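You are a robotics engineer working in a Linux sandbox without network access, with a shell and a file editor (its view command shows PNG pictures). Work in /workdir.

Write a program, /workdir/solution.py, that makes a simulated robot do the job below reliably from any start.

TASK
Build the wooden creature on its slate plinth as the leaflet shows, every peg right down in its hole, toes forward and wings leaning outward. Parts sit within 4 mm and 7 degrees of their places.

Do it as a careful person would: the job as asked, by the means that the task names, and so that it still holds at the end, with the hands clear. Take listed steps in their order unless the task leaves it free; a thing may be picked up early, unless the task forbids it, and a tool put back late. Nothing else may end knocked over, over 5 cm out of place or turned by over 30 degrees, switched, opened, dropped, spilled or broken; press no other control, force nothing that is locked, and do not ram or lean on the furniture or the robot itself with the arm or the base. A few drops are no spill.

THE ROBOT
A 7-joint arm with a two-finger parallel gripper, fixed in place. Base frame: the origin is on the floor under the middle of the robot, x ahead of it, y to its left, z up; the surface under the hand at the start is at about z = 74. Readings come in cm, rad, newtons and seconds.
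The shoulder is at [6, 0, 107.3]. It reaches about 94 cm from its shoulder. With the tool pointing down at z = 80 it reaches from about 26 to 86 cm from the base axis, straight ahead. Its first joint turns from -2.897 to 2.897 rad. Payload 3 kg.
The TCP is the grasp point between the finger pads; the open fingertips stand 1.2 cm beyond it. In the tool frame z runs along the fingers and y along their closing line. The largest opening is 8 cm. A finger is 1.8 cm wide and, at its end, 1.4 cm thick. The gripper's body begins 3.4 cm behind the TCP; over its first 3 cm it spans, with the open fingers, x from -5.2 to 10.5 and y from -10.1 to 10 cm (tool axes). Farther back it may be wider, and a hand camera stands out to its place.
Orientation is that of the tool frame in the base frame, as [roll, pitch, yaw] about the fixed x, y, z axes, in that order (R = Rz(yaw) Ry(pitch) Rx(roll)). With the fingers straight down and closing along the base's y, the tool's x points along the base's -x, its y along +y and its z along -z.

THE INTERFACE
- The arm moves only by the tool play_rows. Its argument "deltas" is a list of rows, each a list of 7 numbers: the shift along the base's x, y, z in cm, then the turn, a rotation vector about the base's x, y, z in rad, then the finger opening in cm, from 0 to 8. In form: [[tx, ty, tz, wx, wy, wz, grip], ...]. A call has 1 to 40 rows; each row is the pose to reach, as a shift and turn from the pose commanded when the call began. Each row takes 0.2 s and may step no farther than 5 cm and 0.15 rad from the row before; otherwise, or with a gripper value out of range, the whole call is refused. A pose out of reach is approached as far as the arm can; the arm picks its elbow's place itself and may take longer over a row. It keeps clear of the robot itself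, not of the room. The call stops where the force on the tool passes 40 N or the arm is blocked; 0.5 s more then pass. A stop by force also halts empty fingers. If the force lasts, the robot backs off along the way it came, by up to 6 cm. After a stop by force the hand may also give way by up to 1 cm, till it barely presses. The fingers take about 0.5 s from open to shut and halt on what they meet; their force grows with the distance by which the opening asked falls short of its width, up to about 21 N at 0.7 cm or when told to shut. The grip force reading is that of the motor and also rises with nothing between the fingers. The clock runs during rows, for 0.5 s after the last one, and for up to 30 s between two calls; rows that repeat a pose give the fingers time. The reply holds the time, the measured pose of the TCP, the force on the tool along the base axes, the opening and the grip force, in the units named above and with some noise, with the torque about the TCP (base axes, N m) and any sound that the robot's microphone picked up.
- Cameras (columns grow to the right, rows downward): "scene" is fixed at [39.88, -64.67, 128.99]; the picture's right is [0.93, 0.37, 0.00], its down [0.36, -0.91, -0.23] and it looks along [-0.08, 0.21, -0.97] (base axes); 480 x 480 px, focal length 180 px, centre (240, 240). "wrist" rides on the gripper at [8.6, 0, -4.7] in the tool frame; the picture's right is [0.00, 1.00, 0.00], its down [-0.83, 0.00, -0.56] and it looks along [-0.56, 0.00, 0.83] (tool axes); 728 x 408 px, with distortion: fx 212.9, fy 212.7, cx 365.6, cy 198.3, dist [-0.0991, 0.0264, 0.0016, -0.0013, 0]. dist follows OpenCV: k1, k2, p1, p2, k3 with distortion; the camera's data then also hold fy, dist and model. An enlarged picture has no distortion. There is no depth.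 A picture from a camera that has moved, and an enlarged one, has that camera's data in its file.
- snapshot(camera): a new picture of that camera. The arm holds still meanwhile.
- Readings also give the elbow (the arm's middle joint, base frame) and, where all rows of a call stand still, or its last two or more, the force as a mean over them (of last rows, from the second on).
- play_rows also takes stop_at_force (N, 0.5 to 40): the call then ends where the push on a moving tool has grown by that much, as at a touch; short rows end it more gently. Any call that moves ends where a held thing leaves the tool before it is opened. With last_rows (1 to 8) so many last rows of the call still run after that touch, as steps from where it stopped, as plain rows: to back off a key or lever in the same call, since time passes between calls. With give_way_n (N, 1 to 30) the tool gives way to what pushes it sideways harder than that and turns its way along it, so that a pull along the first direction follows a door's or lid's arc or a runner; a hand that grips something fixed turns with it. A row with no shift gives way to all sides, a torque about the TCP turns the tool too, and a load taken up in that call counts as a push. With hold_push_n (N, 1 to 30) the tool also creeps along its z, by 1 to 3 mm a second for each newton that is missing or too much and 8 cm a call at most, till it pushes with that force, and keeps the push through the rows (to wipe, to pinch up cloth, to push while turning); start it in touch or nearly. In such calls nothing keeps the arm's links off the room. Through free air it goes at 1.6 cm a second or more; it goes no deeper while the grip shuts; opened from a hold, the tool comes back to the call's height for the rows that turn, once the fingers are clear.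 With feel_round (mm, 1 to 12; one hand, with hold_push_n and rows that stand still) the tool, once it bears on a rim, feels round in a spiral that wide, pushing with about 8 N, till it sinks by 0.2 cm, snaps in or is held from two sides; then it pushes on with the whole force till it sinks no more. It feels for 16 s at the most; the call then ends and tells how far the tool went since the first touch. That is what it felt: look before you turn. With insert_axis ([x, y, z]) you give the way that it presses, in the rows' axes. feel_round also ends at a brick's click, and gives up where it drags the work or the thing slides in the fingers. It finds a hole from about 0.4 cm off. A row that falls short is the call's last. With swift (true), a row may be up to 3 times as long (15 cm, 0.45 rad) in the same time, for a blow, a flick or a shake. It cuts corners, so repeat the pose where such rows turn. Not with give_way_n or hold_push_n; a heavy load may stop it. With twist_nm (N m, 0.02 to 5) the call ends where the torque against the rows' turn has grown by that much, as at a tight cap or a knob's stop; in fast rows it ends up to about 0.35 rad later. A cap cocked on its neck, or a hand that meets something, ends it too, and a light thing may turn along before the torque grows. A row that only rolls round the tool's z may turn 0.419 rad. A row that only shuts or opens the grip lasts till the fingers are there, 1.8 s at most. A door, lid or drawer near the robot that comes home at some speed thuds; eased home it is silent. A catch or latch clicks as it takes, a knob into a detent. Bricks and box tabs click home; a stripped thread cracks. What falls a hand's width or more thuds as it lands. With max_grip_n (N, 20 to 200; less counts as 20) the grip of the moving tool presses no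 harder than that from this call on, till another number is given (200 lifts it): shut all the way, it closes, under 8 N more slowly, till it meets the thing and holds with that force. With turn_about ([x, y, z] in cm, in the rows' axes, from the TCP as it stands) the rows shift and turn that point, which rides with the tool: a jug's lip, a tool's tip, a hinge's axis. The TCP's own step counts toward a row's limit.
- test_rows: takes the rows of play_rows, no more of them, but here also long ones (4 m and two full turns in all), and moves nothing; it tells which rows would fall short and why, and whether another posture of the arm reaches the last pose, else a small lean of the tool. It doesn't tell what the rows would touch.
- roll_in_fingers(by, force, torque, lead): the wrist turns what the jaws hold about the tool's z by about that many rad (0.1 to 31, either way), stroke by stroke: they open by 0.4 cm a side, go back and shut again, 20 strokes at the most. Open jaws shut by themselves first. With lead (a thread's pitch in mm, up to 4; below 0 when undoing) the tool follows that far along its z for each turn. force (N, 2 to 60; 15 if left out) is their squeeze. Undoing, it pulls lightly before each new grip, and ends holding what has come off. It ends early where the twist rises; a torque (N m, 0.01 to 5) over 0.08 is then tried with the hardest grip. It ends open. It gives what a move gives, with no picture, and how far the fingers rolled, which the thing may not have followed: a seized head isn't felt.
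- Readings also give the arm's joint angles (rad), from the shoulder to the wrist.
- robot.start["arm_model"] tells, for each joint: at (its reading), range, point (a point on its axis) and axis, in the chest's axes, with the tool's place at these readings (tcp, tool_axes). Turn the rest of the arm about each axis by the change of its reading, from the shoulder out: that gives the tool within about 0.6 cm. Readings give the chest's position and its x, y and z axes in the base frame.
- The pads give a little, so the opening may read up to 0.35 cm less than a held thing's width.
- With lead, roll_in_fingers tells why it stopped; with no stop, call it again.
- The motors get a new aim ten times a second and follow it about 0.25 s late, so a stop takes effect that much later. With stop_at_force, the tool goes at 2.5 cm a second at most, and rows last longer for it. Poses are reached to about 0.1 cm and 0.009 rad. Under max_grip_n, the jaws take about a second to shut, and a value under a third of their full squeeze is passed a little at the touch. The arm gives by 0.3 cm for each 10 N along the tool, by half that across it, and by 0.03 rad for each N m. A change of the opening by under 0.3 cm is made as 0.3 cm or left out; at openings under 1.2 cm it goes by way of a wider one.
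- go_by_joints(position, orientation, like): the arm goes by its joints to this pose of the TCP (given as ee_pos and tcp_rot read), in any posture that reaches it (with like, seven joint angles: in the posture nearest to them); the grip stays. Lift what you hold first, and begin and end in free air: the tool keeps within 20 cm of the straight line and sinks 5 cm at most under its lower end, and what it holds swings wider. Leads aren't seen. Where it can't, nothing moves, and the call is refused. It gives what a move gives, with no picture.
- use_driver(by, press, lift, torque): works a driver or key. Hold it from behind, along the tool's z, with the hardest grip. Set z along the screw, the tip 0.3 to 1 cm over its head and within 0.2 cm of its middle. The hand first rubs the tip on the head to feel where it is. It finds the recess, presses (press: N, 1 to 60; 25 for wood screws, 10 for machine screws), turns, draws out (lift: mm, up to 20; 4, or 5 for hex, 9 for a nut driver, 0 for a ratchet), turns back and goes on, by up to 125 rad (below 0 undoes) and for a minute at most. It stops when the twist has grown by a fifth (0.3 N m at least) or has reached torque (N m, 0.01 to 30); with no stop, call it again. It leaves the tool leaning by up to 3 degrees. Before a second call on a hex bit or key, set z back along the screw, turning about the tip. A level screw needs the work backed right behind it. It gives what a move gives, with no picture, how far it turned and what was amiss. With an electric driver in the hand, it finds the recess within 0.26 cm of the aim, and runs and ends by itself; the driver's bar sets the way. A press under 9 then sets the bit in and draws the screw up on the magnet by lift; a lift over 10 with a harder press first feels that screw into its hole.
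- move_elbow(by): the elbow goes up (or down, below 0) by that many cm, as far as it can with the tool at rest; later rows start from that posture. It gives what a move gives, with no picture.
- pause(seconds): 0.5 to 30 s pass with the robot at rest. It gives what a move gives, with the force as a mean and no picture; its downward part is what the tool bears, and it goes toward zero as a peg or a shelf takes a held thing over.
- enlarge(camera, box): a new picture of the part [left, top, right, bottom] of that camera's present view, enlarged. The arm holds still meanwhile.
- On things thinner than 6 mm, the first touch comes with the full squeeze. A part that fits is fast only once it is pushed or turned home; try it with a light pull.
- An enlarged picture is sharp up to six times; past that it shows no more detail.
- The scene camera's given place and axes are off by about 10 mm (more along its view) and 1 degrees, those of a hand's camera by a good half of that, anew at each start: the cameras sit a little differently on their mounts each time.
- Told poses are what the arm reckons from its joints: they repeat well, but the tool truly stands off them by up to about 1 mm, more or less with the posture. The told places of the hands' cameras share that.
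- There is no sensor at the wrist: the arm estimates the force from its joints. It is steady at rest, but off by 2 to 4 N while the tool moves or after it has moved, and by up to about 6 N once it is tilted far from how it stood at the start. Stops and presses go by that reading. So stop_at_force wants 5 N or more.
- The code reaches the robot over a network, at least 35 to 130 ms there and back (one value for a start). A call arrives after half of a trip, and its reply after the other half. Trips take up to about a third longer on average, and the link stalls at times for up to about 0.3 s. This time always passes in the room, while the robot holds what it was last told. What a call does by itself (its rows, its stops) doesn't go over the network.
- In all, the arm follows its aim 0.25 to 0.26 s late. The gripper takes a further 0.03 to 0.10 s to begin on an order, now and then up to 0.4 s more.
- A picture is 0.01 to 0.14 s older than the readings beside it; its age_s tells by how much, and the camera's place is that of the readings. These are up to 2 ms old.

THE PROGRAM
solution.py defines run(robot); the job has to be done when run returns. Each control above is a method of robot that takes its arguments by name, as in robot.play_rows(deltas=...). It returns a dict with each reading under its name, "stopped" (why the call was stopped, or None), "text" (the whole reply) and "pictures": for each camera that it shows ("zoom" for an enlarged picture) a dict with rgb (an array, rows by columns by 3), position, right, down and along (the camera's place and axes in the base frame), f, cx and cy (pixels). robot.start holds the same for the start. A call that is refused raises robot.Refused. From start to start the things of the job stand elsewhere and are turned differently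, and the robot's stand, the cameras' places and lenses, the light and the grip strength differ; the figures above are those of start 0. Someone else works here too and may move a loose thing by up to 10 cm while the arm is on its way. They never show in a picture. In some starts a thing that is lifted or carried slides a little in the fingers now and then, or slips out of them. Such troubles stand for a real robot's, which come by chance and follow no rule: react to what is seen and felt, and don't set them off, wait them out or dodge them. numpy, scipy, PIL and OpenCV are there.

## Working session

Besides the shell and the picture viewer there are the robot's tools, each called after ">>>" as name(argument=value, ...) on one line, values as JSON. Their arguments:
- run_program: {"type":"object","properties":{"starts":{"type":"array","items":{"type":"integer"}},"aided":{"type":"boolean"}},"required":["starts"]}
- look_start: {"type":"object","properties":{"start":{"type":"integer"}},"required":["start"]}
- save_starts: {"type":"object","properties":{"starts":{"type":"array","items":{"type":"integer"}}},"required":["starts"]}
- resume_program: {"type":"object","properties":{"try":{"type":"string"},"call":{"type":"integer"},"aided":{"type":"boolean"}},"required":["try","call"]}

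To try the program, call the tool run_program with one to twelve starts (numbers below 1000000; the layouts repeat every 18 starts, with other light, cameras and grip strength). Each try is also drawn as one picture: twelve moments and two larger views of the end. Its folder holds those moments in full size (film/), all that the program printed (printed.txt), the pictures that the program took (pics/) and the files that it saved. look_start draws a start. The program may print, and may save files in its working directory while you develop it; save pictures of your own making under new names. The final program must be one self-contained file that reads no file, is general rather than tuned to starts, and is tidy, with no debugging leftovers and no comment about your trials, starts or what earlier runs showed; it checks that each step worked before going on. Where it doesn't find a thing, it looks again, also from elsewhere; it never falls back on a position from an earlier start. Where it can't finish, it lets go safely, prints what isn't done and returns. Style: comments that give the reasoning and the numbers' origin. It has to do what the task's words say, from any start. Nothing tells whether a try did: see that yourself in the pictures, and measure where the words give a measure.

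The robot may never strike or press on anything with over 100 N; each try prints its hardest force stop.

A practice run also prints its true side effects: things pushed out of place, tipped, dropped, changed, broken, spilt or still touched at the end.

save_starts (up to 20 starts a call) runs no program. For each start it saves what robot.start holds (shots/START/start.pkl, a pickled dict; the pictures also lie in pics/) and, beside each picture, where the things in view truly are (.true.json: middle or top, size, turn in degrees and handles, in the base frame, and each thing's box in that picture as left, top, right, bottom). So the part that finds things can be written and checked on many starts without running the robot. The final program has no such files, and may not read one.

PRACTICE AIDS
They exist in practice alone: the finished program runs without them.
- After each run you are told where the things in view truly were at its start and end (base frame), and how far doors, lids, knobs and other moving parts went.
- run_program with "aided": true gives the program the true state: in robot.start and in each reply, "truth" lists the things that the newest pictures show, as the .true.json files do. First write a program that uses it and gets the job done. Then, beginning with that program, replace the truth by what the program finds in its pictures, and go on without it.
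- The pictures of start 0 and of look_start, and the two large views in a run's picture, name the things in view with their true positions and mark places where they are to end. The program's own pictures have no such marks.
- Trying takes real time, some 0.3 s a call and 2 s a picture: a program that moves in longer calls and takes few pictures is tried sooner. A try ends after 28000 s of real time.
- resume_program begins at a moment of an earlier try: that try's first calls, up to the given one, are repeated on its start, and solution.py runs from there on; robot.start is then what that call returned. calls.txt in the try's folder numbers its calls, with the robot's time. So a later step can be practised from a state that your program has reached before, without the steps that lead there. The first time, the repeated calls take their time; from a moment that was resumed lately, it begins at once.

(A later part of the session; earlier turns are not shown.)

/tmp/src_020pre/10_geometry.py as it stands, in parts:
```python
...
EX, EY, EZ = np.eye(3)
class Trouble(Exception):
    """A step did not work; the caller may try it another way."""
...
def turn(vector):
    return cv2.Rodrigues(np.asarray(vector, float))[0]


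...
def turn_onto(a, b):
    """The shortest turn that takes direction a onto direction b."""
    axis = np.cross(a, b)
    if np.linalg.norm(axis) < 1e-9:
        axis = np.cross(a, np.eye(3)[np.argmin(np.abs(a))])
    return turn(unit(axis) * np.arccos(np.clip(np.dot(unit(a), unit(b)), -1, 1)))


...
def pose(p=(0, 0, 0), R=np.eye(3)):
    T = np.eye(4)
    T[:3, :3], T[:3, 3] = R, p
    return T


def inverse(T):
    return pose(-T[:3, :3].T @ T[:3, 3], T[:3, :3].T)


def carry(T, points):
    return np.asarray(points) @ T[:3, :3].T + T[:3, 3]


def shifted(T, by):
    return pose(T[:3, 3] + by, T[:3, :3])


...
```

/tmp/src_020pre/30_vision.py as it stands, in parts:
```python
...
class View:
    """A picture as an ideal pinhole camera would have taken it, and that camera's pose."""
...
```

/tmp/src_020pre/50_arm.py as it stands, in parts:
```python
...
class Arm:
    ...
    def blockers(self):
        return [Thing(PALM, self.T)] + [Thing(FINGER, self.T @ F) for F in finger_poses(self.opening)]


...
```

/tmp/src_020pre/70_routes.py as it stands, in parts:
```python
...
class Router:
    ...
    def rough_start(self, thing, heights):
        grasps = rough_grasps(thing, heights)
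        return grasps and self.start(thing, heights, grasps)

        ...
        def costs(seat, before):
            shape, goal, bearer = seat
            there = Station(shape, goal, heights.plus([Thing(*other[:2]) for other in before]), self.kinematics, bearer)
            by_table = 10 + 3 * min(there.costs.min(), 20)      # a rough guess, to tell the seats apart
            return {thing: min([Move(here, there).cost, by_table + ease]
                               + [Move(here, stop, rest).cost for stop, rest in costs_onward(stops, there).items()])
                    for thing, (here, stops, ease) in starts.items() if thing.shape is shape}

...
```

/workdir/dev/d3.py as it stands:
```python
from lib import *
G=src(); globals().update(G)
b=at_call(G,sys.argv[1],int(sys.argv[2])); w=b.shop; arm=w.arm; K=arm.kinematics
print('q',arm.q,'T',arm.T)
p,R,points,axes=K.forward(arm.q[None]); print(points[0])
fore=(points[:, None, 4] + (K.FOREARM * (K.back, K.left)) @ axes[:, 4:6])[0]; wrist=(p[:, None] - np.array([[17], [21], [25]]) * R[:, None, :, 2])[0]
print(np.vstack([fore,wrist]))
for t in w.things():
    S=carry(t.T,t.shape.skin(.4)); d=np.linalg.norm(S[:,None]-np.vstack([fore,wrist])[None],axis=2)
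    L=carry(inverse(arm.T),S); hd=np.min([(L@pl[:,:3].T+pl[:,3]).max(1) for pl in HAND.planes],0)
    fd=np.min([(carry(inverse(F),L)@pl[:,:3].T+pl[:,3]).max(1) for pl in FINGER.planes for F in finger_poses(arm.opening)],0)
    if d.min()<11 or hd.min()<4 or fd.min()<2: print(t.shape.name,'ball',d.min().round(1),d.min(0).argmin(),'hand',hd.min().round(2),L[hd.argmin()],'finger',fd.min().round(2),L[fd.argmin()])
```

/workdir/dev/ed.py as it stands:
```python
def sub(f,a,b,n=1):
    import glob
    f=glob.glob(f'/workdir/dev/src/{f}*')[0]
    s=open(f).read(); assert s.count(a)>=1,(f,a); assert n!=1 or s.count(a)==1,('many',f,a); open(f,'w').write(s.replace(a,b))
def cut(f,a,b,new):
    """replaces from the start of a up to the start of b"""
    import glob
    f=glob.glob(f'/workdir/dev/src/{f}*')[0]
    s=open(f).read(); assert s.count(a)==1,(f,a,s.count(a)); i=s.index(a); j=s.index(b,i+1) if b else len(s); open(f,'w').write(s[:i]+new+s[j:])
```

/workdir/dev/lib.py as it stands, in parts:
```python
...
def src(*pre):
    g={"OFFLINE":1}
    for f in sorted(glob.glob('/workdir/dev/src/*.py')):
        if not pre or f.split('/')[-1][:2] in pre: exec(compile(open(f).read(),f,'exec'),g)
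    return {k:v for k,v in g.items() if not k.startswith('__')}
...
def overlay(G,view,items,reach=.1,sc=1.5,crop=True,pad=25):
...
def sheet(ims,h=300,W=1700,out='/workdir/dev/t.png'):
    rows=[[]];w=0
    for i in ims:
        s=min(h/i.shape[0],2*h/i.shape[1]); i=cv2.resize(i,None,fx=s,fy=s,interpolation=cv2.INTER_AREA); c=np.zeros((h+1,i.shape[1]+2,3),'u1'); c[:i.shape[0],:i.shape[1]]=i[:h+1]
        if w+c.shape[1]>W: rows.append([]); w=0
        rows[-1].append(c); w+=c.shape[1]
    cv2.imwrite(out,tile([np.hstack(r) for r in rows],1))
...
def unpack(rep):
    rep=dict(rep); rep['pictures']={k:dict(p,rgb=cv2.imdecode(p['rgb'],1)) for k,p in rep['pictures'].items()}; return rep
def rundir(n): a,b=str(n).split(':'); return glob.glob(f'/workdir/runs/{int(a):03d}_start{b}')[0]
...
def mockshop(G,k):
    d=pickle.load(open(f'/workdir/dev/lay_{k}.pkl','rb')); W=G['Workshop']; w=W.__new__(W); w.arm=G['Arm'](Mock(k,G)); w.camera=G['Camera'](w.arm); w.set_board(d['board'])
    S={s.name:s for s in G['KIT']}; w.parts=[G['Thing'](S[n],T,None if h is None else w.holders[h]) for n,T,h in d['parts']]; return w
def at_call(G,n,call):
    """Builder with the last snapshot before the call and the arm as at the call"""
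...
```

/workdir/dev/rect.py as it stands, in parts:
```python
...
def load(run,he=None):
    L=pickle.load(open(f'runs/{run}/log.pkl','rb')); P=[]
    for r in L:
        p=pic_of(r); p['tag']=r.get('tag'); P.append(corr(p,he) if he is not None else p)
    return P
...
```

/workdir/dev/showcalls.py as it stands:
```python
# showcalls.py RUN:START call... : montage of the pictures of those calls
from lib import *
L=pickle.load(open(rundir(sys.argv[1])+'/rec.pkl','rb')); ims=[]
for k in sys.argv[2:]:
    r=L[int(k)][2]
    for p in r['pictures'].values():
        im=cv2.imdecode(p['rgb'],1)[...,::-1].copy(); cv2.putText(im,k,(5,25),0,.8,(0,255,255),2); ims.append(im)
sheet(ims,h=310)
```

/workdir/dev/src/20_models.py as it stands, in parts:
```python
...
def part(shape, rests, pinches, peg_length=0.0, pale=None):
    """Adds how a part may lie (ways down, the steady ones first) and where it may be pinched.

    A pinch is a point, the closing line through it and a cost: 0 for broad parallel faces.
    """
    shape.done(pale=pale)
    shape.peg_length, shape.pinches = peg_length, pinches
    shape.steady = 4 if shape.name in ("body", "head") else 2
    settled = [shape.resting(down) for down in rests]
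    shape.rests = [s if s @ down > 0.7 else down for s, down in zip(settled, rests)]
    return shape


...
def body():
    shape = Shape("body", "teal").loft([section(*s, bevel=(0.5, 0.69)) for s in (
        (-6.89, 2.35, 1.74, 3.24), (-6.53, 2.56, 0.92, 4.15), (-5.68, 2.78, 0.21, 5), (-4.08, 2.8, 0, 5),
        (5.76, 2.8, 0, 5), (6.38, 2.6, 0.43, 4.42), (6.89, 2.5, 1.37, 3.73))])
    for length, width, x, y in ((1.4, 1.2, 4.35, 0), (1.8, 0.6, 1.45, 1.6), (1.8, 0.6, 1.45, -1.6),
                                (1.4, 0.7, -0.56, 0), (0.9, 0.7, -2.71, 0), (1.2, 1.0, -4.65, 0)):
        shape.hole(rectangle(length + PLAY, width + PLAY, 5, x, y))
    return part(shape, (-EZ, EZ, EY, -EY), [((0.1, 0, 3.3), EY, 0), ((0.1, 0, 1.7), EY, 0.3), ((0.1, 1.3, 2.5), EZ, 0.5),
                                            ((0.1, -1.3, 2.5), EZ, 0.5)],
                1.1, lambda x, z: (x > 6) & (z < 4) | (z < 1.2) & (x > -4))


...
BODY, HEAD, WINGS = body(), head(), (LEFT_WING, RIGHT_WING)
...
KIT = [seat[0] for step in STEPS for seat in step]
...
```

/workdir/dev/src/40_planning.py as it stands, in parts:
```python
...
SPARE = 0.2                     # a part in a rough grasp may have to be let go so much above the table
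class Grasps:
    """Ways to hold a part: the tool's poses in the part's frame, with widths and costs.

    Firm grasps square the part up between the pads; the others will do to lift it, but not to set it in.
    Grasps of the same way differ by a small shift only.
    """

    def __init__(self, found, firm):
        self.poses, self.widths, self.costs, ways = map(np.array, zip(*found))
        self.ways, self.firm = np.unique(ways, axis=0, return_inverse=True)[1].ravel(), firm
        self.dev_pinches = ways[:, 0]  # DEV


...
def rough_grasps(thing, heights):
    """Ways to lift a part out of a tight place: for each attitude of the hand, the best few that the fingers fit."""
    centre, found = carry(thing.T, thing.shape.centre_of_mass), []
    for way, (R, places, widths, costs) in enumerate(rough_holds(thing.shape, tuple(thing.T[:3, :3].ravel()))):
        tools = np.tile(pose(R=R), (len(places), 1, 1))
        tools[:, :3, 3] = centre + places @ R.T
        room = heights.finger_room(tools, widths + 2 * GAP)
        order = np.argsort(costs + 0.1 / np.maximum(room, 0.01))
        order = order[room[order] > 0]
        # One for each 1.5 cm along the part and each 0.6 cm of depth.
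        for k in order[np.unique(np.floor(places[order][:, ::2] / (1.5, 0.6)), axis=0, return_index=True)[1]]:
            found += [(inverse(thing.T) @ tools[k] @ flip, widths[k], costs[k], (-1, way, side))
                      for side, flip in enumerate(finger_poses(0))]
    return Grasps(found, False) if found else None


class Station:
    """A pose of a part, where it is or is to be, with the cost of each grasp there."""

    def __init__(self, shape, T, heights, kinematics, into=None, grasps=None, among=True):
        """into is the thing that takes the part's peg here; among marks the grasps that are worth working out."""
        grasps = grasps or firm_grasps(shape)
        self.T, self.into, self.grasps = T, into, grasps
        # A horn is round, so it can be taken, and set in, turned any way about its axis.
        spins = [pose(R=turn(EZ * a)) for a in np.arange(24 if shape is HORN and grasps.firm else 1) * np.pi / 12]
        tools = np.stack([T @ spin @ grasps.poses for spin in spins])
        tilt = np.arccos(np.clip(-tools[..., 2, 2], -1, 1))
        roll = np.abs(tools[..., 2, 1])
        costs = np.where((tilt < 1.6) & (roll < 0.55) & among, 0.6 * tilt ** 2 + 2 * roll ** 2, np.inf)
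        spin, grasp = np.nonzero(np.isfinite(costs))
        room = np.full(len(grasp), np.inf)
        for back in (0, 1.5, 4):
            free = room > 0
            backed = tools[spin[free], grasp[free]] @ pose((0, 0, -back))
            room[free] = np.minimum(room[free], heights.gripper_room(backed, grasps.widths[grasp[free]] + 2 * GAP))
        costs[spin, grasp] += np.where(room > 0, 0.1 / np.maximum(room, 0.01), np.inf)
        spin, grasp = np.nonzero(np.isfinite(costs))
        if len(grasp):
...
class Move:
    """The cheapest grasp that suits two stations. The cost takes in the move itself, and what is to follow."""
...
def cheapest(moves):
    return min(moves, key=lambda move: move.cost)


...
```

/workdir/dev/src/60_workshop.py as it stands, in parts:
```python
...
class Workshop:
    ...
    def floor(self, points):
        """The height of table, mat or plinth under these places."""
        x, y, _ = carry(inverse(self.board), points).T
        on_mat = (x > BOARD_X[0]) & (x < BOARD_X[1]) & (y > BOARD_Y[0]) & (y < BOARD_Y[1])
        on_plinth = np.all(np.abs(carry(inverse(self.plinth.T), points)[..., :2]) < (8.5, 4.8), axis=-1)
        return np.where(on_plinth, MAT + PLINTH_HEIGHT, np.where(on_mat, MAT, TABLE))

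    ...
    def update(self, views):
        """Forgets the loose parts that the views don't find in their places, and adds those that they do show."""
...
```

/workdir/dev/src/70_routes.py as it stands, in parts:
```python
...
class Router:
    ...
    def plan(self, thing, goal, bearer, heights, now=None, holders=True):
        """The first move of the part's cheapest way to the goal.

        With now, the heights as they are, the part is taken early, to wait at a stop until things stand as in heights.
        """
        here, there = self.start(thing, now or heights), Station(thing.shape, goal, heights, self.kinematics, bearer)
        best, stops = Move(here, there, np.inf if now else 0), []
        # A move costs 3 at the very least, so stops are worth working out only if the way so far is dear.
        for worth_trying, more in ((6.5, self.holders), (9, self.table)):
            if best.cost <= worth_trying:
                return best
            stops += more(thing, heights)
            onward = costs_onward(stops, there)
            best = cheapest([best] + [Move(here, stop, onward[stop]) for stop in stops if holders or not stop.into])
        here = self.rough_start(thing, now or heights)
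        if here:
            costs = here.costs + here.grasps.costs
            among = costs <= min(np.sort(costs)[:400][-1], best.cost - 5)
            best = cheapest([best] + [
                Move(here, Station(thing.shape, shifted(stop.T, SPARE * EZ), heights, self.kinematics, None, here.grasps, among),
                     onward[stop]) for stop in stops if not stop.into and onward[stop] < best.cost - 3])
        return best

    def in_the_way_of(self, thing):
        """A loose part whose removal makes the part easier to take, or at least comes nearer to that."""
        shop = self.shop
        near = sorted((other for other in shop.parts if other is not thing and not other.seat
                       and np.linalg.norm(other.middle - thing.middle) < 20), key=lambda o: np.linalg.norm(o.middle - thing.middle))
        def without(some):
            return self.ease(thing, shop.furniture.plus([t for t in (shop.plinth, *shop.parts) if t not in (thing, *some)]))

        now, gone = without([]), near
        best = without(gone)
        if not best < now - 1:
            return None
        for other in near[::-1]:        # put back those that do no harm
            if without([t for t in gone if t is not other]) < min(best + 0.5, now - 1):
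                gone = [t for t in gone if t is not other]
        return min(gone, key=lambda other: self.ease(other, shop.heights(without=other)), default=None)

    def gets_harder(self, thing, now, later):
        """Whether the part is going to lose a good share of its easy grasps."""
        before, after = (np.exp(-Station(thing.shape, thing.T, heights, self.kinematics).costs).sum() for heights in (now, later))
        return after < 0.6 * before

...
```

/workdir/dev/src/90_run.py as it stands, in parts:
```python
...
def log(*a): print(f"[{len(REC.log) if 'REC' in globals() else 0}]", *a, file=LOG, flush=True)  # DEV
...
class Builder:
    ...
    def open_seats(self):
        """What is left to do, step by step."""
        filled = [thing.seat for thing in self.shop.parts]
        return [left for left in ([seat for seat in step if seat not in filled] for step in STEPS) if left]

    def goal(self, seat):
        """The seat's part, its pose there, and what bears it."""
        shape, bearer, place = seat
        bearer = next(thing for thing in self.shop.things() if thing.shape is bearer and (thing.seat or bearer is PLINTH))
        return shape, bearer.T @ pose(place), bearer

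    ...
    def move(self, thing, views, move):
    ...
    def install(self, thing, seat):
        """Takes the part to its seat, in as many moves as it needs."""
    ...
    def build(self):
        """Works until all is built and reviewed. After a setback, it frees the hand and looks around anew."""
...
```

```bash
cd /workdir/dev; export OMP_NUM_THREADS=1; grep -h -A12 "MOVE .* wing .* p[01] " ../runs/02*/log.txt ../runs/018*/log.txt | grep "MOVE\|in hand\|slid\|down\|felt" | cut -c1-120 | head -70; cat > d4.py <<'E'
# d4.py RUN:START call name : in-hand overlay; uses grasps.pkl
from lib import *
G=src(); globals().update(G)
run=sys.argv[1]; ims=[]; GR=pickle.load(open(rundir(run)+'/grasps.pkl','rb')); S={s.name:s for s in KIT}
for call in map(int,sys.argv[2:]):
    b=at_call(G,run,call); w=b.shop; arm=w.arm; g=[g for g in GR if g[0]<=call+1][-1]; shape=S[g[1]]
    v=View(unpack(arm.robot.log[call][2])['pictures']['zoom'],w.camera.mount,w.camera.grey,arm.blockers()); T=arm.T@g[3]
    ims.append(overlay(G,v,[(shape,T)],.15,sc=2,pad=60))
sheet(ims,h=800)
E
python d4.py 20:27 775 779 787 809
```

```text
[580] MOVE left wing 4.6 p1 w0.6 g1.5 t18/17 c0.4/0.3 body
[596]   in hand 0.9 ([-0.01, -0.01, -0.0], [0.0, -0.001, -0.0]) 0.57
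[600]   in hand 0.93 ([0.03, -0.01, 0.0], [-0.001, 0.007, -0.005]) 0.57
[602]   down ([-0.02, -0.02, 0.07], [-0.001, -0.003, -0.001]) [ 0.1 -0.4  3.4] 
[603]   in hand 0.89 ([0.01, 0.01, 0.01], [-0.003, -0.002, 0.003]) 0.57
[707] MOVE left wing 4.8 p0 w0.6 g1.3 t22/22 c0.7/0.4 body
[719]   in hand 0.87 ([-0.01, 0.0, -0.01], [-0.002, 0.004, -0.001]) 0.59
[723]   in hand 0.87 ([0.03, -0.01, 0.02], [0.006, -0.006, 0.002]) 0.59
[728]   down ([0.0, -0.03, 0.04], [-0.005, 0.003, 0.006]) [ 0.7 -1.7 -1.1] 
[729]   in hand 0.87 ([-0.01, 0.01, -0.01], [-0.001, 0.005, -0.001]) 0.59
[781] MOVE right wing 5.4 p0 w0.6 g1.2 t40/40 c1.0/0.6 body
[796]   in hand 0.95 ([0.01, 0.03, -0.01], [-0.003, -0.005, 0.001]) 0.59
[799]   in hand 0.98 ([-0.01, -0.01, -0.03], [-0.001, -0.002, 0.0]) 0.59
[805]   down ([-0.0, 0.02, 0.02], [0.004, 0.001, -0.003]) [ 1.8 -0.3 -0.2] 
[806]   in hand 0.92 ([0.01, -0.01, 0.04], [0.002, -0.003, -0.002]) 0.59
[626] MOVE left wing 4.4 p0 w0.6 g1.3 t18/18 c0.3/0.3 body
[642]   in hand 0.74 ([-0.03, 0.03, 0.02], [-0.001, 0.001, -0.001]) 0.59
[646]   in hand 0.74 ([-0.03, -0.01, -0.01], [0.004, 0.0, -0.002]) 0.59
[652]   down ([-0.02, 0.01, 0.07], [-0.003, 0.004, -0.001]) [-1.3 -1.   5.2] 
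[653]   in hand 0.75 ([-0.0, -0.01, 0.02], [-0.0, -0.0, -0.003]) 0.59
[763] MOVE left wing 5.1 p1 w0.6 g1.5 t23/22 c0.7/0.3 body
[776]   in hand 0.78 ([-0.06, -0.0, 0.01], [0.004, -0.007, 0.0]) 0.58
[780]   in hand 0.8 ([-0.01, 0.03, 0.01], [-0.005, 0.001, 0.004]) 0.58
[786]   down ([-0.18, -0.25, 2.1], [-0.018, 0.006, -0.005]) [-0.7 -1.3  5.2] stopped in row 4: the force on
[787]   felt ([0.07, -0.27, 2.05], [-0.019, 0.013, 0.025]) [-1.  -3.8 10.4] 
[788]   in hand 0.87 ([-0.01, -0.01, 0.03], [-0.002, 0.005, 0.002]) 0.58
[923] MOVE left wing 4.5 p0 w0.6 g1.4 t17/16 c0.3/0.3 body
[939]   in hand 0.89 ([0.04, 0.01, -0.02], [-0.002, 0.001, 0.003]) 0.58
[942]   in hand 0.93 ([0.01, -0.01, -0.02], [0.003, -0.001, -0.005]) 0.58
[946]   down ([0.04, 0.03, 0.03], [0.001, -0.001, 0.002]) [-0.1  0.4  2.3] 
[947]   in hand 0.91 ([0.04, 0.0, -0.01], [0.002, -0.004, 0.002]) 0.58
[644] MOVE left wing 4.8 p1 w0.6 g0.5 t40/40 c1.1/0.7 body
[658]   in hand 0.96 ([0.0, -0.02, 0.01], [-0.003, -0.006, 0.001]) 0.56
[662]   in hand 0.9 ([0.01, 0.01, -0.01], [-0.001, 0.0, 0.0]) 0.56
[667]   down ([0.08, 0.0, -0.01], [0.002, -0.002, -0.003]) [ 1.5 -1.7  4.1] 
[668]   in hand 0.94 ([0.01, 0.02, -0.02], [0.001, -0.003, -0.001]) 0.56
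[510] MOVE left wing 4.5 p0 w0.6 g0.5 t34/33 c1.0/0.5 body
[523]   in hand 0.92 ([-0.0, -0.01, 0.02], [0.005, 0.005, -0.004]) 0.57
[530]   in hand 0.98 ([-0.0, 0.04, 0.01], [-0.008, -0.002, 0.002]) 0.57
[536]   down ([0.04, -0.01, 0.01], [-0.0, -0.004, -0.004]) [ 2.2 -1.4  1.4] 
[537]   in hand 0.88 ([0.01, -0.01, -0.05], [0.001, 0.002, -0.002]) 0.57
[651] MOVE right wing inf p0 w0.6 g0.4 t84/16 cinf/0.3 body
[669] MOVE right wing inf p0 w0.6 g0.4 t84/16 cinf/0.3 body
[687] MOVE right wing inf p0 w0.6 g0.4 t84/16 cinf/0.3 body
[706] MOVE left wing 3.8 p1 w0.6 g0.5 t23/22 c0.4/0.4 body
[721]   in hand 0.91 ([0.0, 0.03, -0.01], [-0.001, -0.003, -0.008]) 0.58
[728]   in hand 0.94 ([0.01, -0.02, -0.0], [0.006, 0.005, 0.002]) 0.58
[734]   down ([0.04, -0.03, 0.02], [0.0, 0.002, -0.003]) [-1.5 -1.2  1.7] 
[735]   in hand 0.84 ([-0.0, 0.01, 0.01], [-0.004, -0.001, -0.002]) 0.58
[713] MOVE left wing 3.8 p0 w0.6 g0.3 t22/21 c0.7/0.4 body
[726]   in hand 0.82 ([-0.04, -0.0, 0.02], [0.002, -0.002, 0.006]) 0.59
[733]   in hand 0.83 ([0.01, -0.03, 0.05], [0.005, -0.003, -0.002]) 0.59
[736]   down ([0.05, -0.06, 0.13], [0.001, 0.006, -0.002]) [-1.6  0.7  4.2] 
[737]   in hand 0.87 ([-0.0, 0.0, 0.05], [0.003, 0.0, 0.004]) 0.59
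```

View /workdir/dev/t.png

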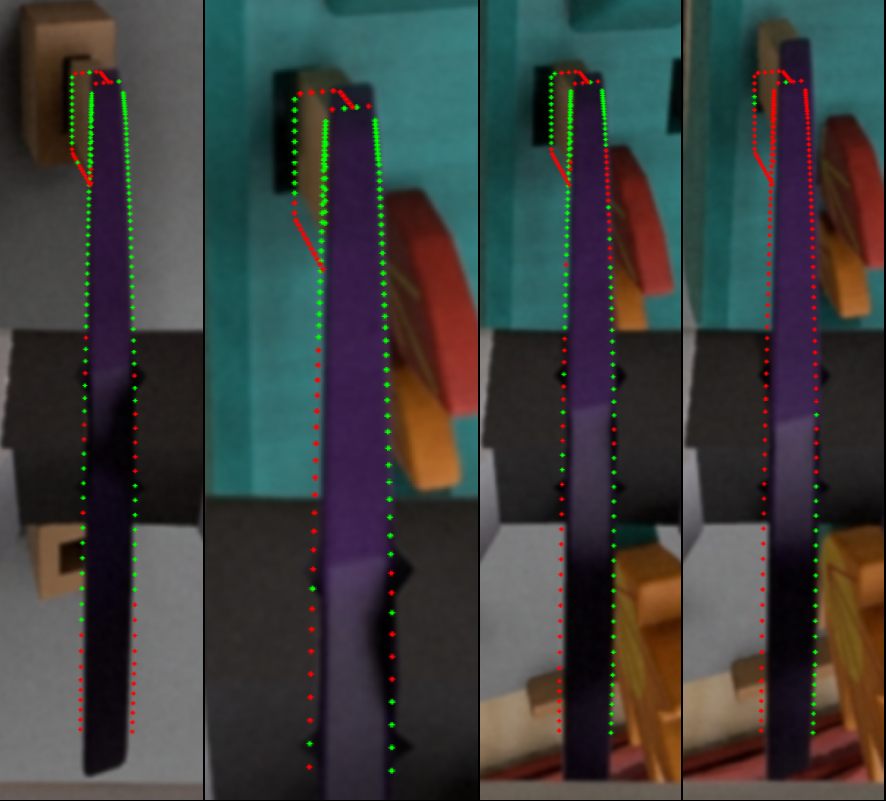

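```bash
cd /workdir/dev; export OMP_NUM_THREADS=1; python calls.py 20:20 796 800; python calls.py 20:20 845 849;  python d3.py 20:20 798 | grep -v '^ *\['; python d3.py 20:20 847| grep -v '^ *\['; python calls.py 20:24 72 82; python d3.py 20:24 78| grep -v '^ *\['; python - <<'E'
import pickle
for n,ks in ((20,(798,847)),(24,(74,78,80))):
  L=pickle.load(open(f'/workdir/runs/020_start{n}/rec.pkl','rb'))
  for k in ks: print(k,L[k][2]['wrist_force'],L[k][2]['ft_torque'],L[k][2]['ee_pos'],L[k][2]['stopped'])
E
python showcalls.py 20:20 796 845 871; cp t.png t1.png; python showcalls.py 20:24 72; python -c "
import cv2,numpy as np
a,b=cv2.imread('t1.png'),cv2.imread('t.png'); c=np.zeros((a.shape[0]+b.shape[0],a.shape[1],3),'u1'); c[:a.shape[0]]=a; c[a.shape[0]:,:b.shape[1]]=b; cv2.imwrite('t.png',c)"
```

```text
796 enlarge
797 2 {'stop_at_force': 7} [-0.22 -0.08 -0.96] [ 0.    -0.012 -0.004] err [-0.05 -0.02  0.02] [ 0.002 -0.    -0.005] F [1.2, -0.1, -1.1] op 2.09 
798 7 {'stop_at_force': 7} [-0.16 -0.15 -2.  ] [-0.002  0.     0.005] err [0.04 0.02 0.81] [ 0.005 -0.     0.001] F [1.6, -1.7, 0.4] op 2.09 stopped in row 6: the force on
799 8 {'stop_at_force': 15} [0.31 0.24 2.97] [0. 0. 0.] err [0.03 0.06 0.04] [-0.001 -0.001  0.   ] F [2.4, -0.6, 0.2] op 2.09 
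800 test_rows
845 enlarge
846 2 {'stop_at_force': 7} [-0.18  0.05 -0.94] [-0.014 -0.013  0.001] err [ 0.1   0.02 -0.01] [-0.004  0.003 -0.002] F [0.3, 0.0, -0.4] op 2.09 
847 7 {'stop_at_force': 7} [-0.41 -0.1  -1.96] [ 0.004 -0.003  0.002] err [0.03 0.01 0.68] [-0.004 -0.007 -0.001] F [0.1, -1.6, 0.8] op 2.09 stopped in row 7: the force on
848 8 {'stop_at_force': 15} [0.44 0.13 2.96] [0. 0. 0.] err [-0.02  0.01 -0.02] [0. 0. 0.] F [1.0, 0.3, -1.3] op 2.09 
849 test_rows
q [ 0.522  0.911 -0.066  1.449  0.033  0.911 -3.541] T [[ 0.649  0.754 -0.103 67.7  ]
holder ball 18.5 13 hand 4.48 [ 2.457 -4.127  1.079] finger 0.09 [ 0.531 -2.438  1.287]
holder ball 19.7 13 hand 3.71 [14.098 -1.931 -1.091] finger 9.93 [10.984 -1.072 -0.708]
holder ball 18.4 13 hand 3.31 [ 4.6    7.275 -0.085] finger 2.26 [3.054 5.482 0.159]
head ball 8.7 10 hand 5.92 [-13.223  -1.283 -12.516] finger 11.15 [-13.223  -1.283 -12.516]
horn ball 18.2 13 hand 4.49 [-0.196  0.093  1.086] finger 0.38 [-0.144 -0.661  1.493]
q [ 0.325  0.935  0.169  1.417 -0.138  0.953 -0.33 ] T [[-0.647 -0.749 -0.147 67.75 ]
holder ball 18.5 13 hand 4.6 [-2.461  4.128  1.204] finger 0.11 [-0.53   2.437  1.314]
holder ball 17.9 13 hand 2.77 [-4.564 -7.193 -0.625] finger 1.97 [-3.024 -5.413 -0.276]
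body ball 15.2 10 hand 3.8 [14.3   -2.334 -5.242] finger 12.9 [14.3   -2.334 -5.242]
head ball 8.4 10 hand 3.87 [ 14.369   2.464 -11.97 ] finger 11.15 [ 13.23    2.14  -12.529]
ruff ball 10.9 10 hand 4.35 [ 14.848  -0.064 -11.277] finger 12.88 [ 14.848  -0.064 -11.277]
horn ball 18.0 13 hand 4.32 [ 0.189 -0.01   0.923] finger 0.33 [ 0.127 -0.718  1.405]
72 enlarge
73 3 {'stop_at_force': 7} [-0.49 -0.09 -0.87] [ 0.002 -0.003 -0.005] err [-0.03 -0.03 -0.03] [-0.001  0.002 -0.004] F [0.3, -1.8, -0.2] op 4.0 
74 7 {'stop_at_force': 7} [-0.97  0.07 -1.7 ] [ 0.001 -0.002  0.004] err [0.11 0.02 0.13] [ 0.005 -0.001  0.006] F [-0.8, -0.1, 2.3] op 3.97 
75 1  [-0.08 -0.02 -0.1 ] [0. 0. 0.] err [0.08 0.01 0.1 ] [-0.002 -0.002  0.001] F [1.8, 0.4, 3.5] op 3.97 
76 1  [-0.08 -0.01 -0.1 ] [0. 0. 0.] err [0.07 0.02 0.09] [-0.002 -0.002  0.001] F [3.5, -0.1, 4.6] op 3.97 
77 1  [-0.08 -0.02 -0.09] [ 0. -0. -0.] err [0.07 0.01 0.09] [-0.  0.  0.] F [3.9, 1.3, 6.1] op 3.94 
78 1  [-0.07 -0.01 -0.09] [ 0. -0. -0.] err [0.07 0.01 0.09] [-0.002 -0.001  0.003] F [5.5, 1.0, 7.3] op 3.94 
79 2  [0. 0. 0.] [0. 0. 0.] err [-0.02 -0.27 -0.03] [-0.001  0.003 -0.01 ] F [4.0, -2.7, 7.9] op 2.33 
80 5 {'stop_at_force': 20} [0.  0.  1.5] [0. 0. 0.] err [-0.32  0.18 -0.45] [ 0.002 -0.001  0.002] F [-1.3, 0.0, -0.4] op 0.0 stopped in row 5: the held thi
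81 2  [0. 0. 0.] [0. 0. 0.] err [0. 0. 0.] [0. 0. 0.] F [-1.4, 0.0, -0.4] op 0.99 
82 8 {'stop_at_force': 15} [ 1.5  -0.05  2.6 ] [0. 0. 0.] err [ 0.02  0.02 -0.06] [0. 0. 0.] F [-1.3, -1.5, -1.6] op 0.99 
q [ 0.23   1.026  0.044  1.227  0.108  1.391 -2.93 ] T [[ 0.867  0.002 -0.498 67.31 ]
holder ball 18.3 13 hand 4.66 [-0.675  3.856  1.258] finger 0.15 [-0.816  3.263  1.35 ]
holder ball 18.7 13 hand 4.76 [-0.612 -3.643  1.362] finger 0.27 [-0.612 -3.643  1.362]
holder ball 15.0 13 hand 0.57 [ 7.822 -0.424 -4.231] finger 4.57 [ 5.733  2.555 -3.087]
front leg ball 17.2 13 hand 3.52 [ 1.371 -0.501  0.124] finger 0.74 [0.595 1.225 0.384]
neck ball 14.8 13 hand 1.1 [ 3.077 -1.427 -2.297] finger 1.74 [ 2.804 -3.076 -2.138]
798 [1.6, -1.7, 0.4] [0.13, 0.07, 0.03] [67.7, 30.85, 77.06] stopped in row 6: the force on the tool changed by as much as was asked; the commanded pose now lies on the row's line, as far along as the tool got
847 [0.1, -1.6, 0.8] [0.12, -0.02, 0.09] [67.75, 30.8, 76.94] stopped in row 7: the force on the tool changed by as much as was asked; the commanded pose now lies on the row's line, as far along as the tool got
74 [-0.8, -0.1, 2.3] [-0.06, 0.08, -0.04] [67.33, 19.13, 76.64] None
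78 [5.5, 1.0, 7.3] [-0.23, 0.1, 0.13] [67.31, 19.12, 76.63] None
80 [-1.3, 0.0, -0.4] [-0.08, -0.02, -0.04] [66.97, 19.03, 77.65] stopped in row 5: the held thing left the tool; the commanded pose is now the measured one
```

View /workdir/dev/t.png

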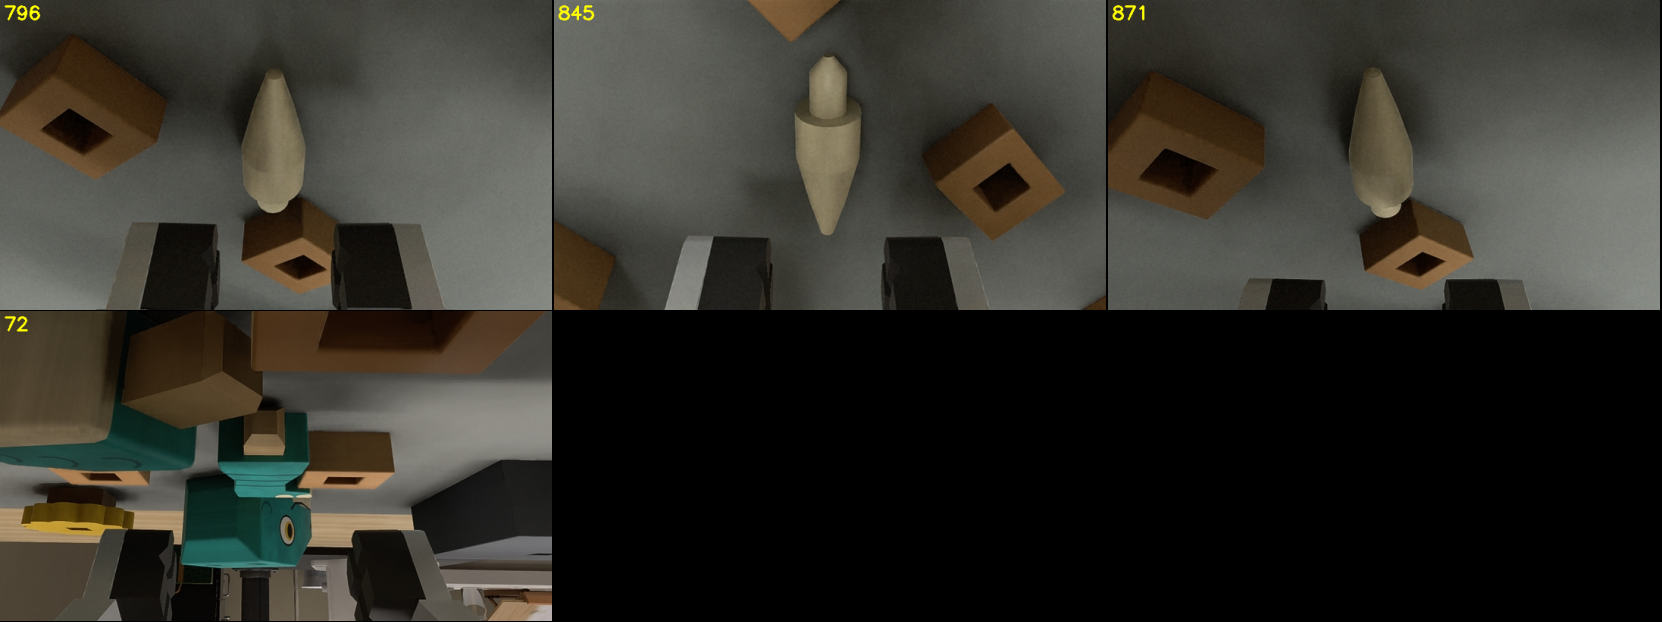

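```bash
cd /workdir/dev; export OMP_NUM_THREADS=1; cat > /tmp/e2.py <<'E'
import sys; sys.path.insert(0,'/workdir/dev')
from ed import *
sub('40','''            found += [(inverse(thing.T) @ tools[k] @ flip, widths[k], costs[k], (-1, way, side))
''','''            found += [(inverse(thing.T) @ tools[k] @ flip, widths[k], costs[k], (-1, way, side, places[k, 0] // 1.5))
''')
sub('70','return after < 0.6 * before','return after <= 0.6 * before')
E
python /tmp/e2.py; cat > free.py <<'E'
# free.py [name...]: route of each part lying free in each rest pose, at its turn
from lib import *
import time
G=src(); G0=G['Builder'].build.__globals__; globals().update(G); G0['log']=lambda *a: None
def staged(k,shape):
    w=mockshop(G,k); B=Builder(w)
    while True:
        seat=B.open_seats()[0][0]
        if seat[0] is shape or seat[0] in WINGS and shape in WINGS: break
        t=next(p for p in w.parts if p.shape is seat[0] and not p.seat); _,t.T,t.into=B.goal(seat); t.seat=seat
    seat=next(s for s in B.open_seats()[0] if s[0] is shape)
    return w,B,seat,next(p for p in w.parts if p.shape is shape and not p.seat)
def lay(w,t,down,xy,yaw):
    R=turn(yaw*EZ)@turn_onto(down,-EZ); T=pose(np.r_[xy,0]-R@t.shape.centre_of_mass,R); X=carry(T,t.shape.corners); t.T,t.into=shifted(T,(w.floor(X)-X[:,2]).max()*EZ),None
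def play(B,t,seat):
    out=[]
    def fake(thing,views,move):
        out.append(('' if thing is t else thing.shape.name+' ')+move.dev)
        if not np.isfinite(move.cost): raise Trouble('NONE')
        thing.T,thing.into=move.goal if move.firm else shifted(move.goal,-SPARE*EZ),move.into
    def seat_it(thing,seat): thing.seat=seat
    B.move=fake; B.inspect=lambda t:None; B.check_seat=seat_it
    try: B.install(t,seat)
    except Trouble: pass
    return bool(t.seat),out
if __name__=='__main__':
  for shape in dict.fromkeys(KIT):
    if len(sys.argv)>1 and not any(a in shape.name for a in sys.argv[1:]): continue
    for down in shape.rests:
        w,B,seat,t=staged(3,shape); lay(w,t,down,(42,-12),0.7); t0=time.time(); ok,out=play(B,t,seat)
        print(shape.name,down.round(1),'' if ok else 'FAILED',' | '.join(out),'%.0fs'%(time.time()-t0),flush=True)
E
python free.py
```

```text
front leg [-0.  1.  0.]  5.6 p0 w2.4 g0.7 t45/45 c1.8/0.6 plinth 2s
front leg [-0. -1. -0.]  9.3 p0 w2.4 g0.8 t23/68 c1.1/2.0 holder | 2.9 p1 w1.4 g0.3 t0/0 c0.1/0.1 plinth 9s
front leg [-0.  0. -1.]  3.1 p0 w2.4 g0.4 t15/15 c0.1/0.1 plinth 1s
front leg [0. 0. 1.]  10.5 p-1.0 w2.7 g1.4 t34/56 c0.3/1.6 table | 4.8 p0 w2.4 g0.7 t45/45 c1.0/0.6 plinth 16s
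front leg [ 1.  -0.   0.1]  7.2 p1 w1.4 g0.5 t30/68 c2.0/2.2 plinth 3s
front leg [-1.   0.  -0.1]  4.5 p1 w1.4 g0.4 t24/60 c0.7/0.8 plinth 1s
hind leg [-0.  1.  0.]  6.7 p0 w4.1 g1.2 t38/54 c2.1/0.9 plinth 4s
hind leg [-0. -1. -0.]  10.6 p-1.0 w6.2 g0.9 t11/11 c0.2/0.1 table | 6.8 p0 w4.1 g1.2 t52/39 c1.5/1.6 plinth 14s
hind leg [ 0. -0. -1.]  3.1 p2 w1.4 g0.3 t8/8 c0.3/0.1 plinth 1s
hind leg [0. 0. 1.]  11.0 p-1.0 w3.6 g1.4 t34/56 c0.3/1.6 table | 5.2 p0 w4.1 g1.2 t30/61 c0.5/1.0 plinth 16s
hind leg [1.  0.  0.1]  6.0 p2 w1.4 g0.5 t35/60 c2.0/1.0 plinth 1s
hind leg [-0.9  0.  -0.3]  5.1 p2 w1.4 g0.7 t63/8 c1.3/0.6 plinth 1s
body [-0.  0. -1.]  3.1 p0 w5.6 g0.2 t15/15 c0.2/0.1 plinth 2s
body [-0. -0.  1.] FAILED inf p0 w5.6 g0.4 t180/0 cinf/0.1 plinth 34s
body [-0.  1. -0.] FAILED inf p0 w5.6 g0.4 t90/0 cinf/0.1 plinth 29s
body [-0. -1. -0.] FAILED inf p0 w5.6 g0.4 t90/0 cinf/0.1 plinth 36s
red crest [-0.  1.  0.] FAILED inf p0 w0.7 g0.4 t90/0 cinf/0.4 body 8s
red crest [-0. -1. -0.] FAILED inf p0 w0.7 g0.4 t90/0 cinf/0.4 body 7s
orange crest [ 0.  1. -0.] FAILED inf p0 w0.7 g0.3 t90/0 cinf/inf body 8s
orange crest [ 0. -1.  0.] FAILED inf p0 w0.7 g0.3 t90/0 cinf/inf body 7s
tail [-0.  1.  0.] FAILED inf p0 w1.2 g0.5 t90/30 cinf/inf body 15s
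tail [-0. -1. -0.] FAILED inf p0 w1.2 g0.5 t90/30 cinf/inf body 12s
neck [ 0.  1. -0.]  5.0 p0 w1.0 g0.6 t36/52 c1.4/0.6 body 2s
neck [ 0. -1. -0.]  5.1 p0 w1.0 g0.5 t51/38 c1.5/0.6 body 1s
neck [-0. -0. -1.]  3.1 p0 w1.0 g0.4 t15/15 c0.1/0.1 body 1s
neck [0. 0. 1.]  9.1 p-1.0 w1.4 g1.2 t46/46 c0.5/1.0 table | 4.1 p0 w1.0 g0.6 t36/52 c0.5/0.6 body 20s
neck [ 0.9 -0.  -0.4]  7.6 p1 w1.0 g1.2 t12/53 c0.2/0.7 holder | 3.0 p0 w1.0 g0.4 t0/0 c0.1/0.1 body 2s
neck [-0.9  0.   0.4]  6.0 p2 w2.5 g1.1 t26/90 c0.7/1.7 body 1s
left wing [ 0.   1.  -0.2]  12.3 p3 w4.2 g2.6 t39/38 c1.9/0.6 holder | 4.7 p1 w0.6 g1.5 t18/18 c0.4/0.3 body 15s
left wing [ 0.  -1.   0.3]  16.7 p-1.0 w4.3 g1.5 t11/11 c0.5/0.1 table | 12.1 p3 w4.2 g2.2 t53/53 c0.8/2.1 holder | 4.5 p0 w0.6 g1.4 t16/16 c0.3/0.3 body 24s
right wing [0.  1.  0.3]  10.6 p-1.0 w4.3 g1.4 t0/0 c0.7/0.1 table | 5.9 p3 w4.2 g1.7 t53/53 c0.8/0.8 body 13s
right wing [ 0.  -1.  -0.2]  10.5 p3 w4.2 g2.4 t39/38 c0.7/0.4 holder | 4.4 p0 w0.6 g1.2 t22/22 c0.4/0.3 body 11s
ruff [ 0.  0. -1.]  4.1 p0 w5.2 g0.9 t0/0 c0.7/0.1 neck 1s
head [ 0. -0. -1.]  3.2 p0 w3.8 g0.4 t15/15 c0.2/0.1 neck 2s
head [-0. -0.  1.]  16.1 p2 w6.8 g1.6 t60/30 c0.9/1.1 table | 10.1 p2 w6.8 g1.9 t60/30 c1.4/1.3 table | 3.0 p0 w3.8 g0.3 t0/0 c0.1/0.1 neck 48s
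head [0. 1. 0.]  10.6 p2 w6.8 g1.9 t60/30 c1.9/1.3 table | 3.0 p0 w3.8 g0.3 t0/0 c0.1/0.1 neck 23s
head [-0. -1.  0.]  9.5 p2 w6.8 g1.9 t60/30 c0.9/1.3 table | 3.0 p0 w3.8 g0.3 t0/0 c0.1/0.1 neck 22s
head [-1.  0. -0.]  4.5 p0 w3.8 g0.5 t30/60 c0.7/0.8 neck 0s
horn [ 0.2 -1.  -0. ]  6.0 p0 w1.5 g1.1 t10/82 c0.6/1.8 head 3s
```

```bash
cd /workdir/dev; export OMP_NUM_THREADS=1; cat > /tmp/e3.py <<'E'
import sys; sys.path.insert(0,'/workdir/dev')
from ed import *
sub('40','''        # One for each 1.5 cm along the part and each 0.6 cm of depth.
        for k in order[np.unique(np.floor(places[order][:, ::2] / (1.5, 0.6)), axis=0, return_index=True)[1]]:
            found += [(inverse(thing.T) @ tools[k] @ flip, widths[k], costs[k], (-1, way, side, places[k, 0] // 1.5))
''','''        # One for each eighth of the part's length and each 0.6 cm of depth.
        cells = np.floor(places[:, ::2] / (thing.shape.radius / 4, 0.6))
        for k in order[np.unique(cells[order], axis=0, return_index=True)[1]]:
            found += [(inverse(thing.T) @ tools[k] @ flip, widths[k], costs[k], (-1, way, side, int(places[k, 0] // 2)))
''')
sub('40','''into=None, grasps=None, among=True):
        """into is the thing that takes the part's peg here; among marks the grasps that are worth working out."""
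''','''into=None, grasps=None, before=0.0, most=None):
        """into is the thing that takes the part's peg here.

        Given what the grasps have cost before, only so many of the most promising are worked out.
        """
''')
sub('40','''        costs = np.where((tilt < 1.6) & (roll < 0.55) & among, 0.6 * tilt ** 2 + 2 * roll ** 2, np.inf)
''','''        costs = np.where((tilt < 1.6) & (roll < 0.55) & np.isfinite(before), 0.6 * tilt ** 2 + 2 * roll ** 2, np.inf)
        costs[costs + before > np.sort(costs + before, None)[:most][-1]] = np.inf
''')
sub('40','''    Firm grasps square the part up between the pads; the others will do to lift it, but not to set it in.
''','''    Firm grasps square the part up between the pads; the others will do to shift it, but not to build it in.
''')
cut('70','''        here = self.rough_start(thing, now or heights)
        if here:''','    def in_the_way_of','''        here = self.rough_start(thing, now or heights)
        for stop in sorted(stops, key=onward.get) if here else ():
            # A peg is harder to set in from a rough grasp.
            rest, before = onward[stop] + 1.5 * bool(stop.into), here.costs + here.grasps.costs
            before[before + rest + 2.5 > best.cost] = np.inf
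            if np.isfinite(before + rest).any() and (holders or not stop.into):
                T, most = (stop.T, None) if stop.into else (shifted(stop.T, SPARE * EZ), 400)
                there = Station(thing.shape, T, heights, self.kinematics, stop.into, here.grasps, before, most)
                best = cheapest([best, Move(here, there, rest)])
        return best

''')
sub('20','''    shape.steady = 4 if shape.name in ("body", "head") else 2
''','''    shape.steady = {"body": 5, "head": 4}.get(shape.name, 2)
''')
sub('20','''    return part(shape, (-EZ, EZ, EY, -EY), [((0.1, 0, 3.3), EY, 0), ((0.1, 0, 1.7), EY, 0.3), ((0.1, 1.3, 2.5), EZ, 0.5),
                                            ((0.1, -1.3, 2.5), EZ, 0.5)],
                1.1,''','''    # It is too long to be rolled over in the fingers, so from its side or back it goes by way of standing on its chest.
    return part(shape, (-EZ, EZ, EY, -EY, EX), [((0.1, 0, 3.3), EY, 0), ((-4.4, 0, 3.3), EY, 1), ((-4.4, 0, 1.7), EY, 1)],
                1.1,''')
E
python /tmp/e3.py; python free.py body crest tail
```

```text
body [-0.  0. -1.]  3.1 p0 w5.6 g0.2 t15/15 c0.2/0.1 plinth 2s
body [-0. -0.  1.]  8.5 p-1 w5.6 g1.0 t46/44 c0.5/0.5 table | 3.9 p0 w5.6 g0.3 t60/30 c0.8/0.3 plinth 28s
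body [-0.  1. -0.]  8.9 p-1 w5.0 g1.0 t46/44 c1.1/0.4 table | 3.8 p0 w5.6 g0.3 t60/30 c0.7/0.3 plinth 26s
body [-0. -1. -0.]  8.8 p-1 w5.0 g1.1 t46/44 c0.9/0.4 table | 3.8 p0 w5.6 g0.3 t60/30 c0.7/0.3 plinth 26s
body [ 1.  0. -0.]  4.2 p0 w5.6 g0.3 t60/30 c1.1/0.3 plinth 1s
red crest [-0.  1.  0.] FAILED inf p0 w0.7 g0.4 t90/0 cinf/0.4 body 7s
red crest [-0. -1. -0.] FAILED inf p0 w0.7 g0.4 t90/0 cinf/0.4 body 7s
orange crest [ 0.  1. -0.] FAILED inf p0 w0.7 g0.3 t90/0 cinf/inf body 7s
orange crest [ 0. -1.  0.] FAILED inf p0 w0.7 g0.3 t90/0 cinf/inf body 6s
tail [-0.  1.  0.]  12.9 p-1 w2.2 g1.9 t47/47 c1.6/1.2 holder | 4.4 p0 w1.2 g1.0 t30/30 c0.4/0.4 body 9s
tail [-0. -1. -0.]  11.0 p-1 w4.3 g1.1 t46/49 c0.6/1.0 holder | 4.4 p3 w1.2 g1.8 t0/0 c0.1/0.1 body 7s
```

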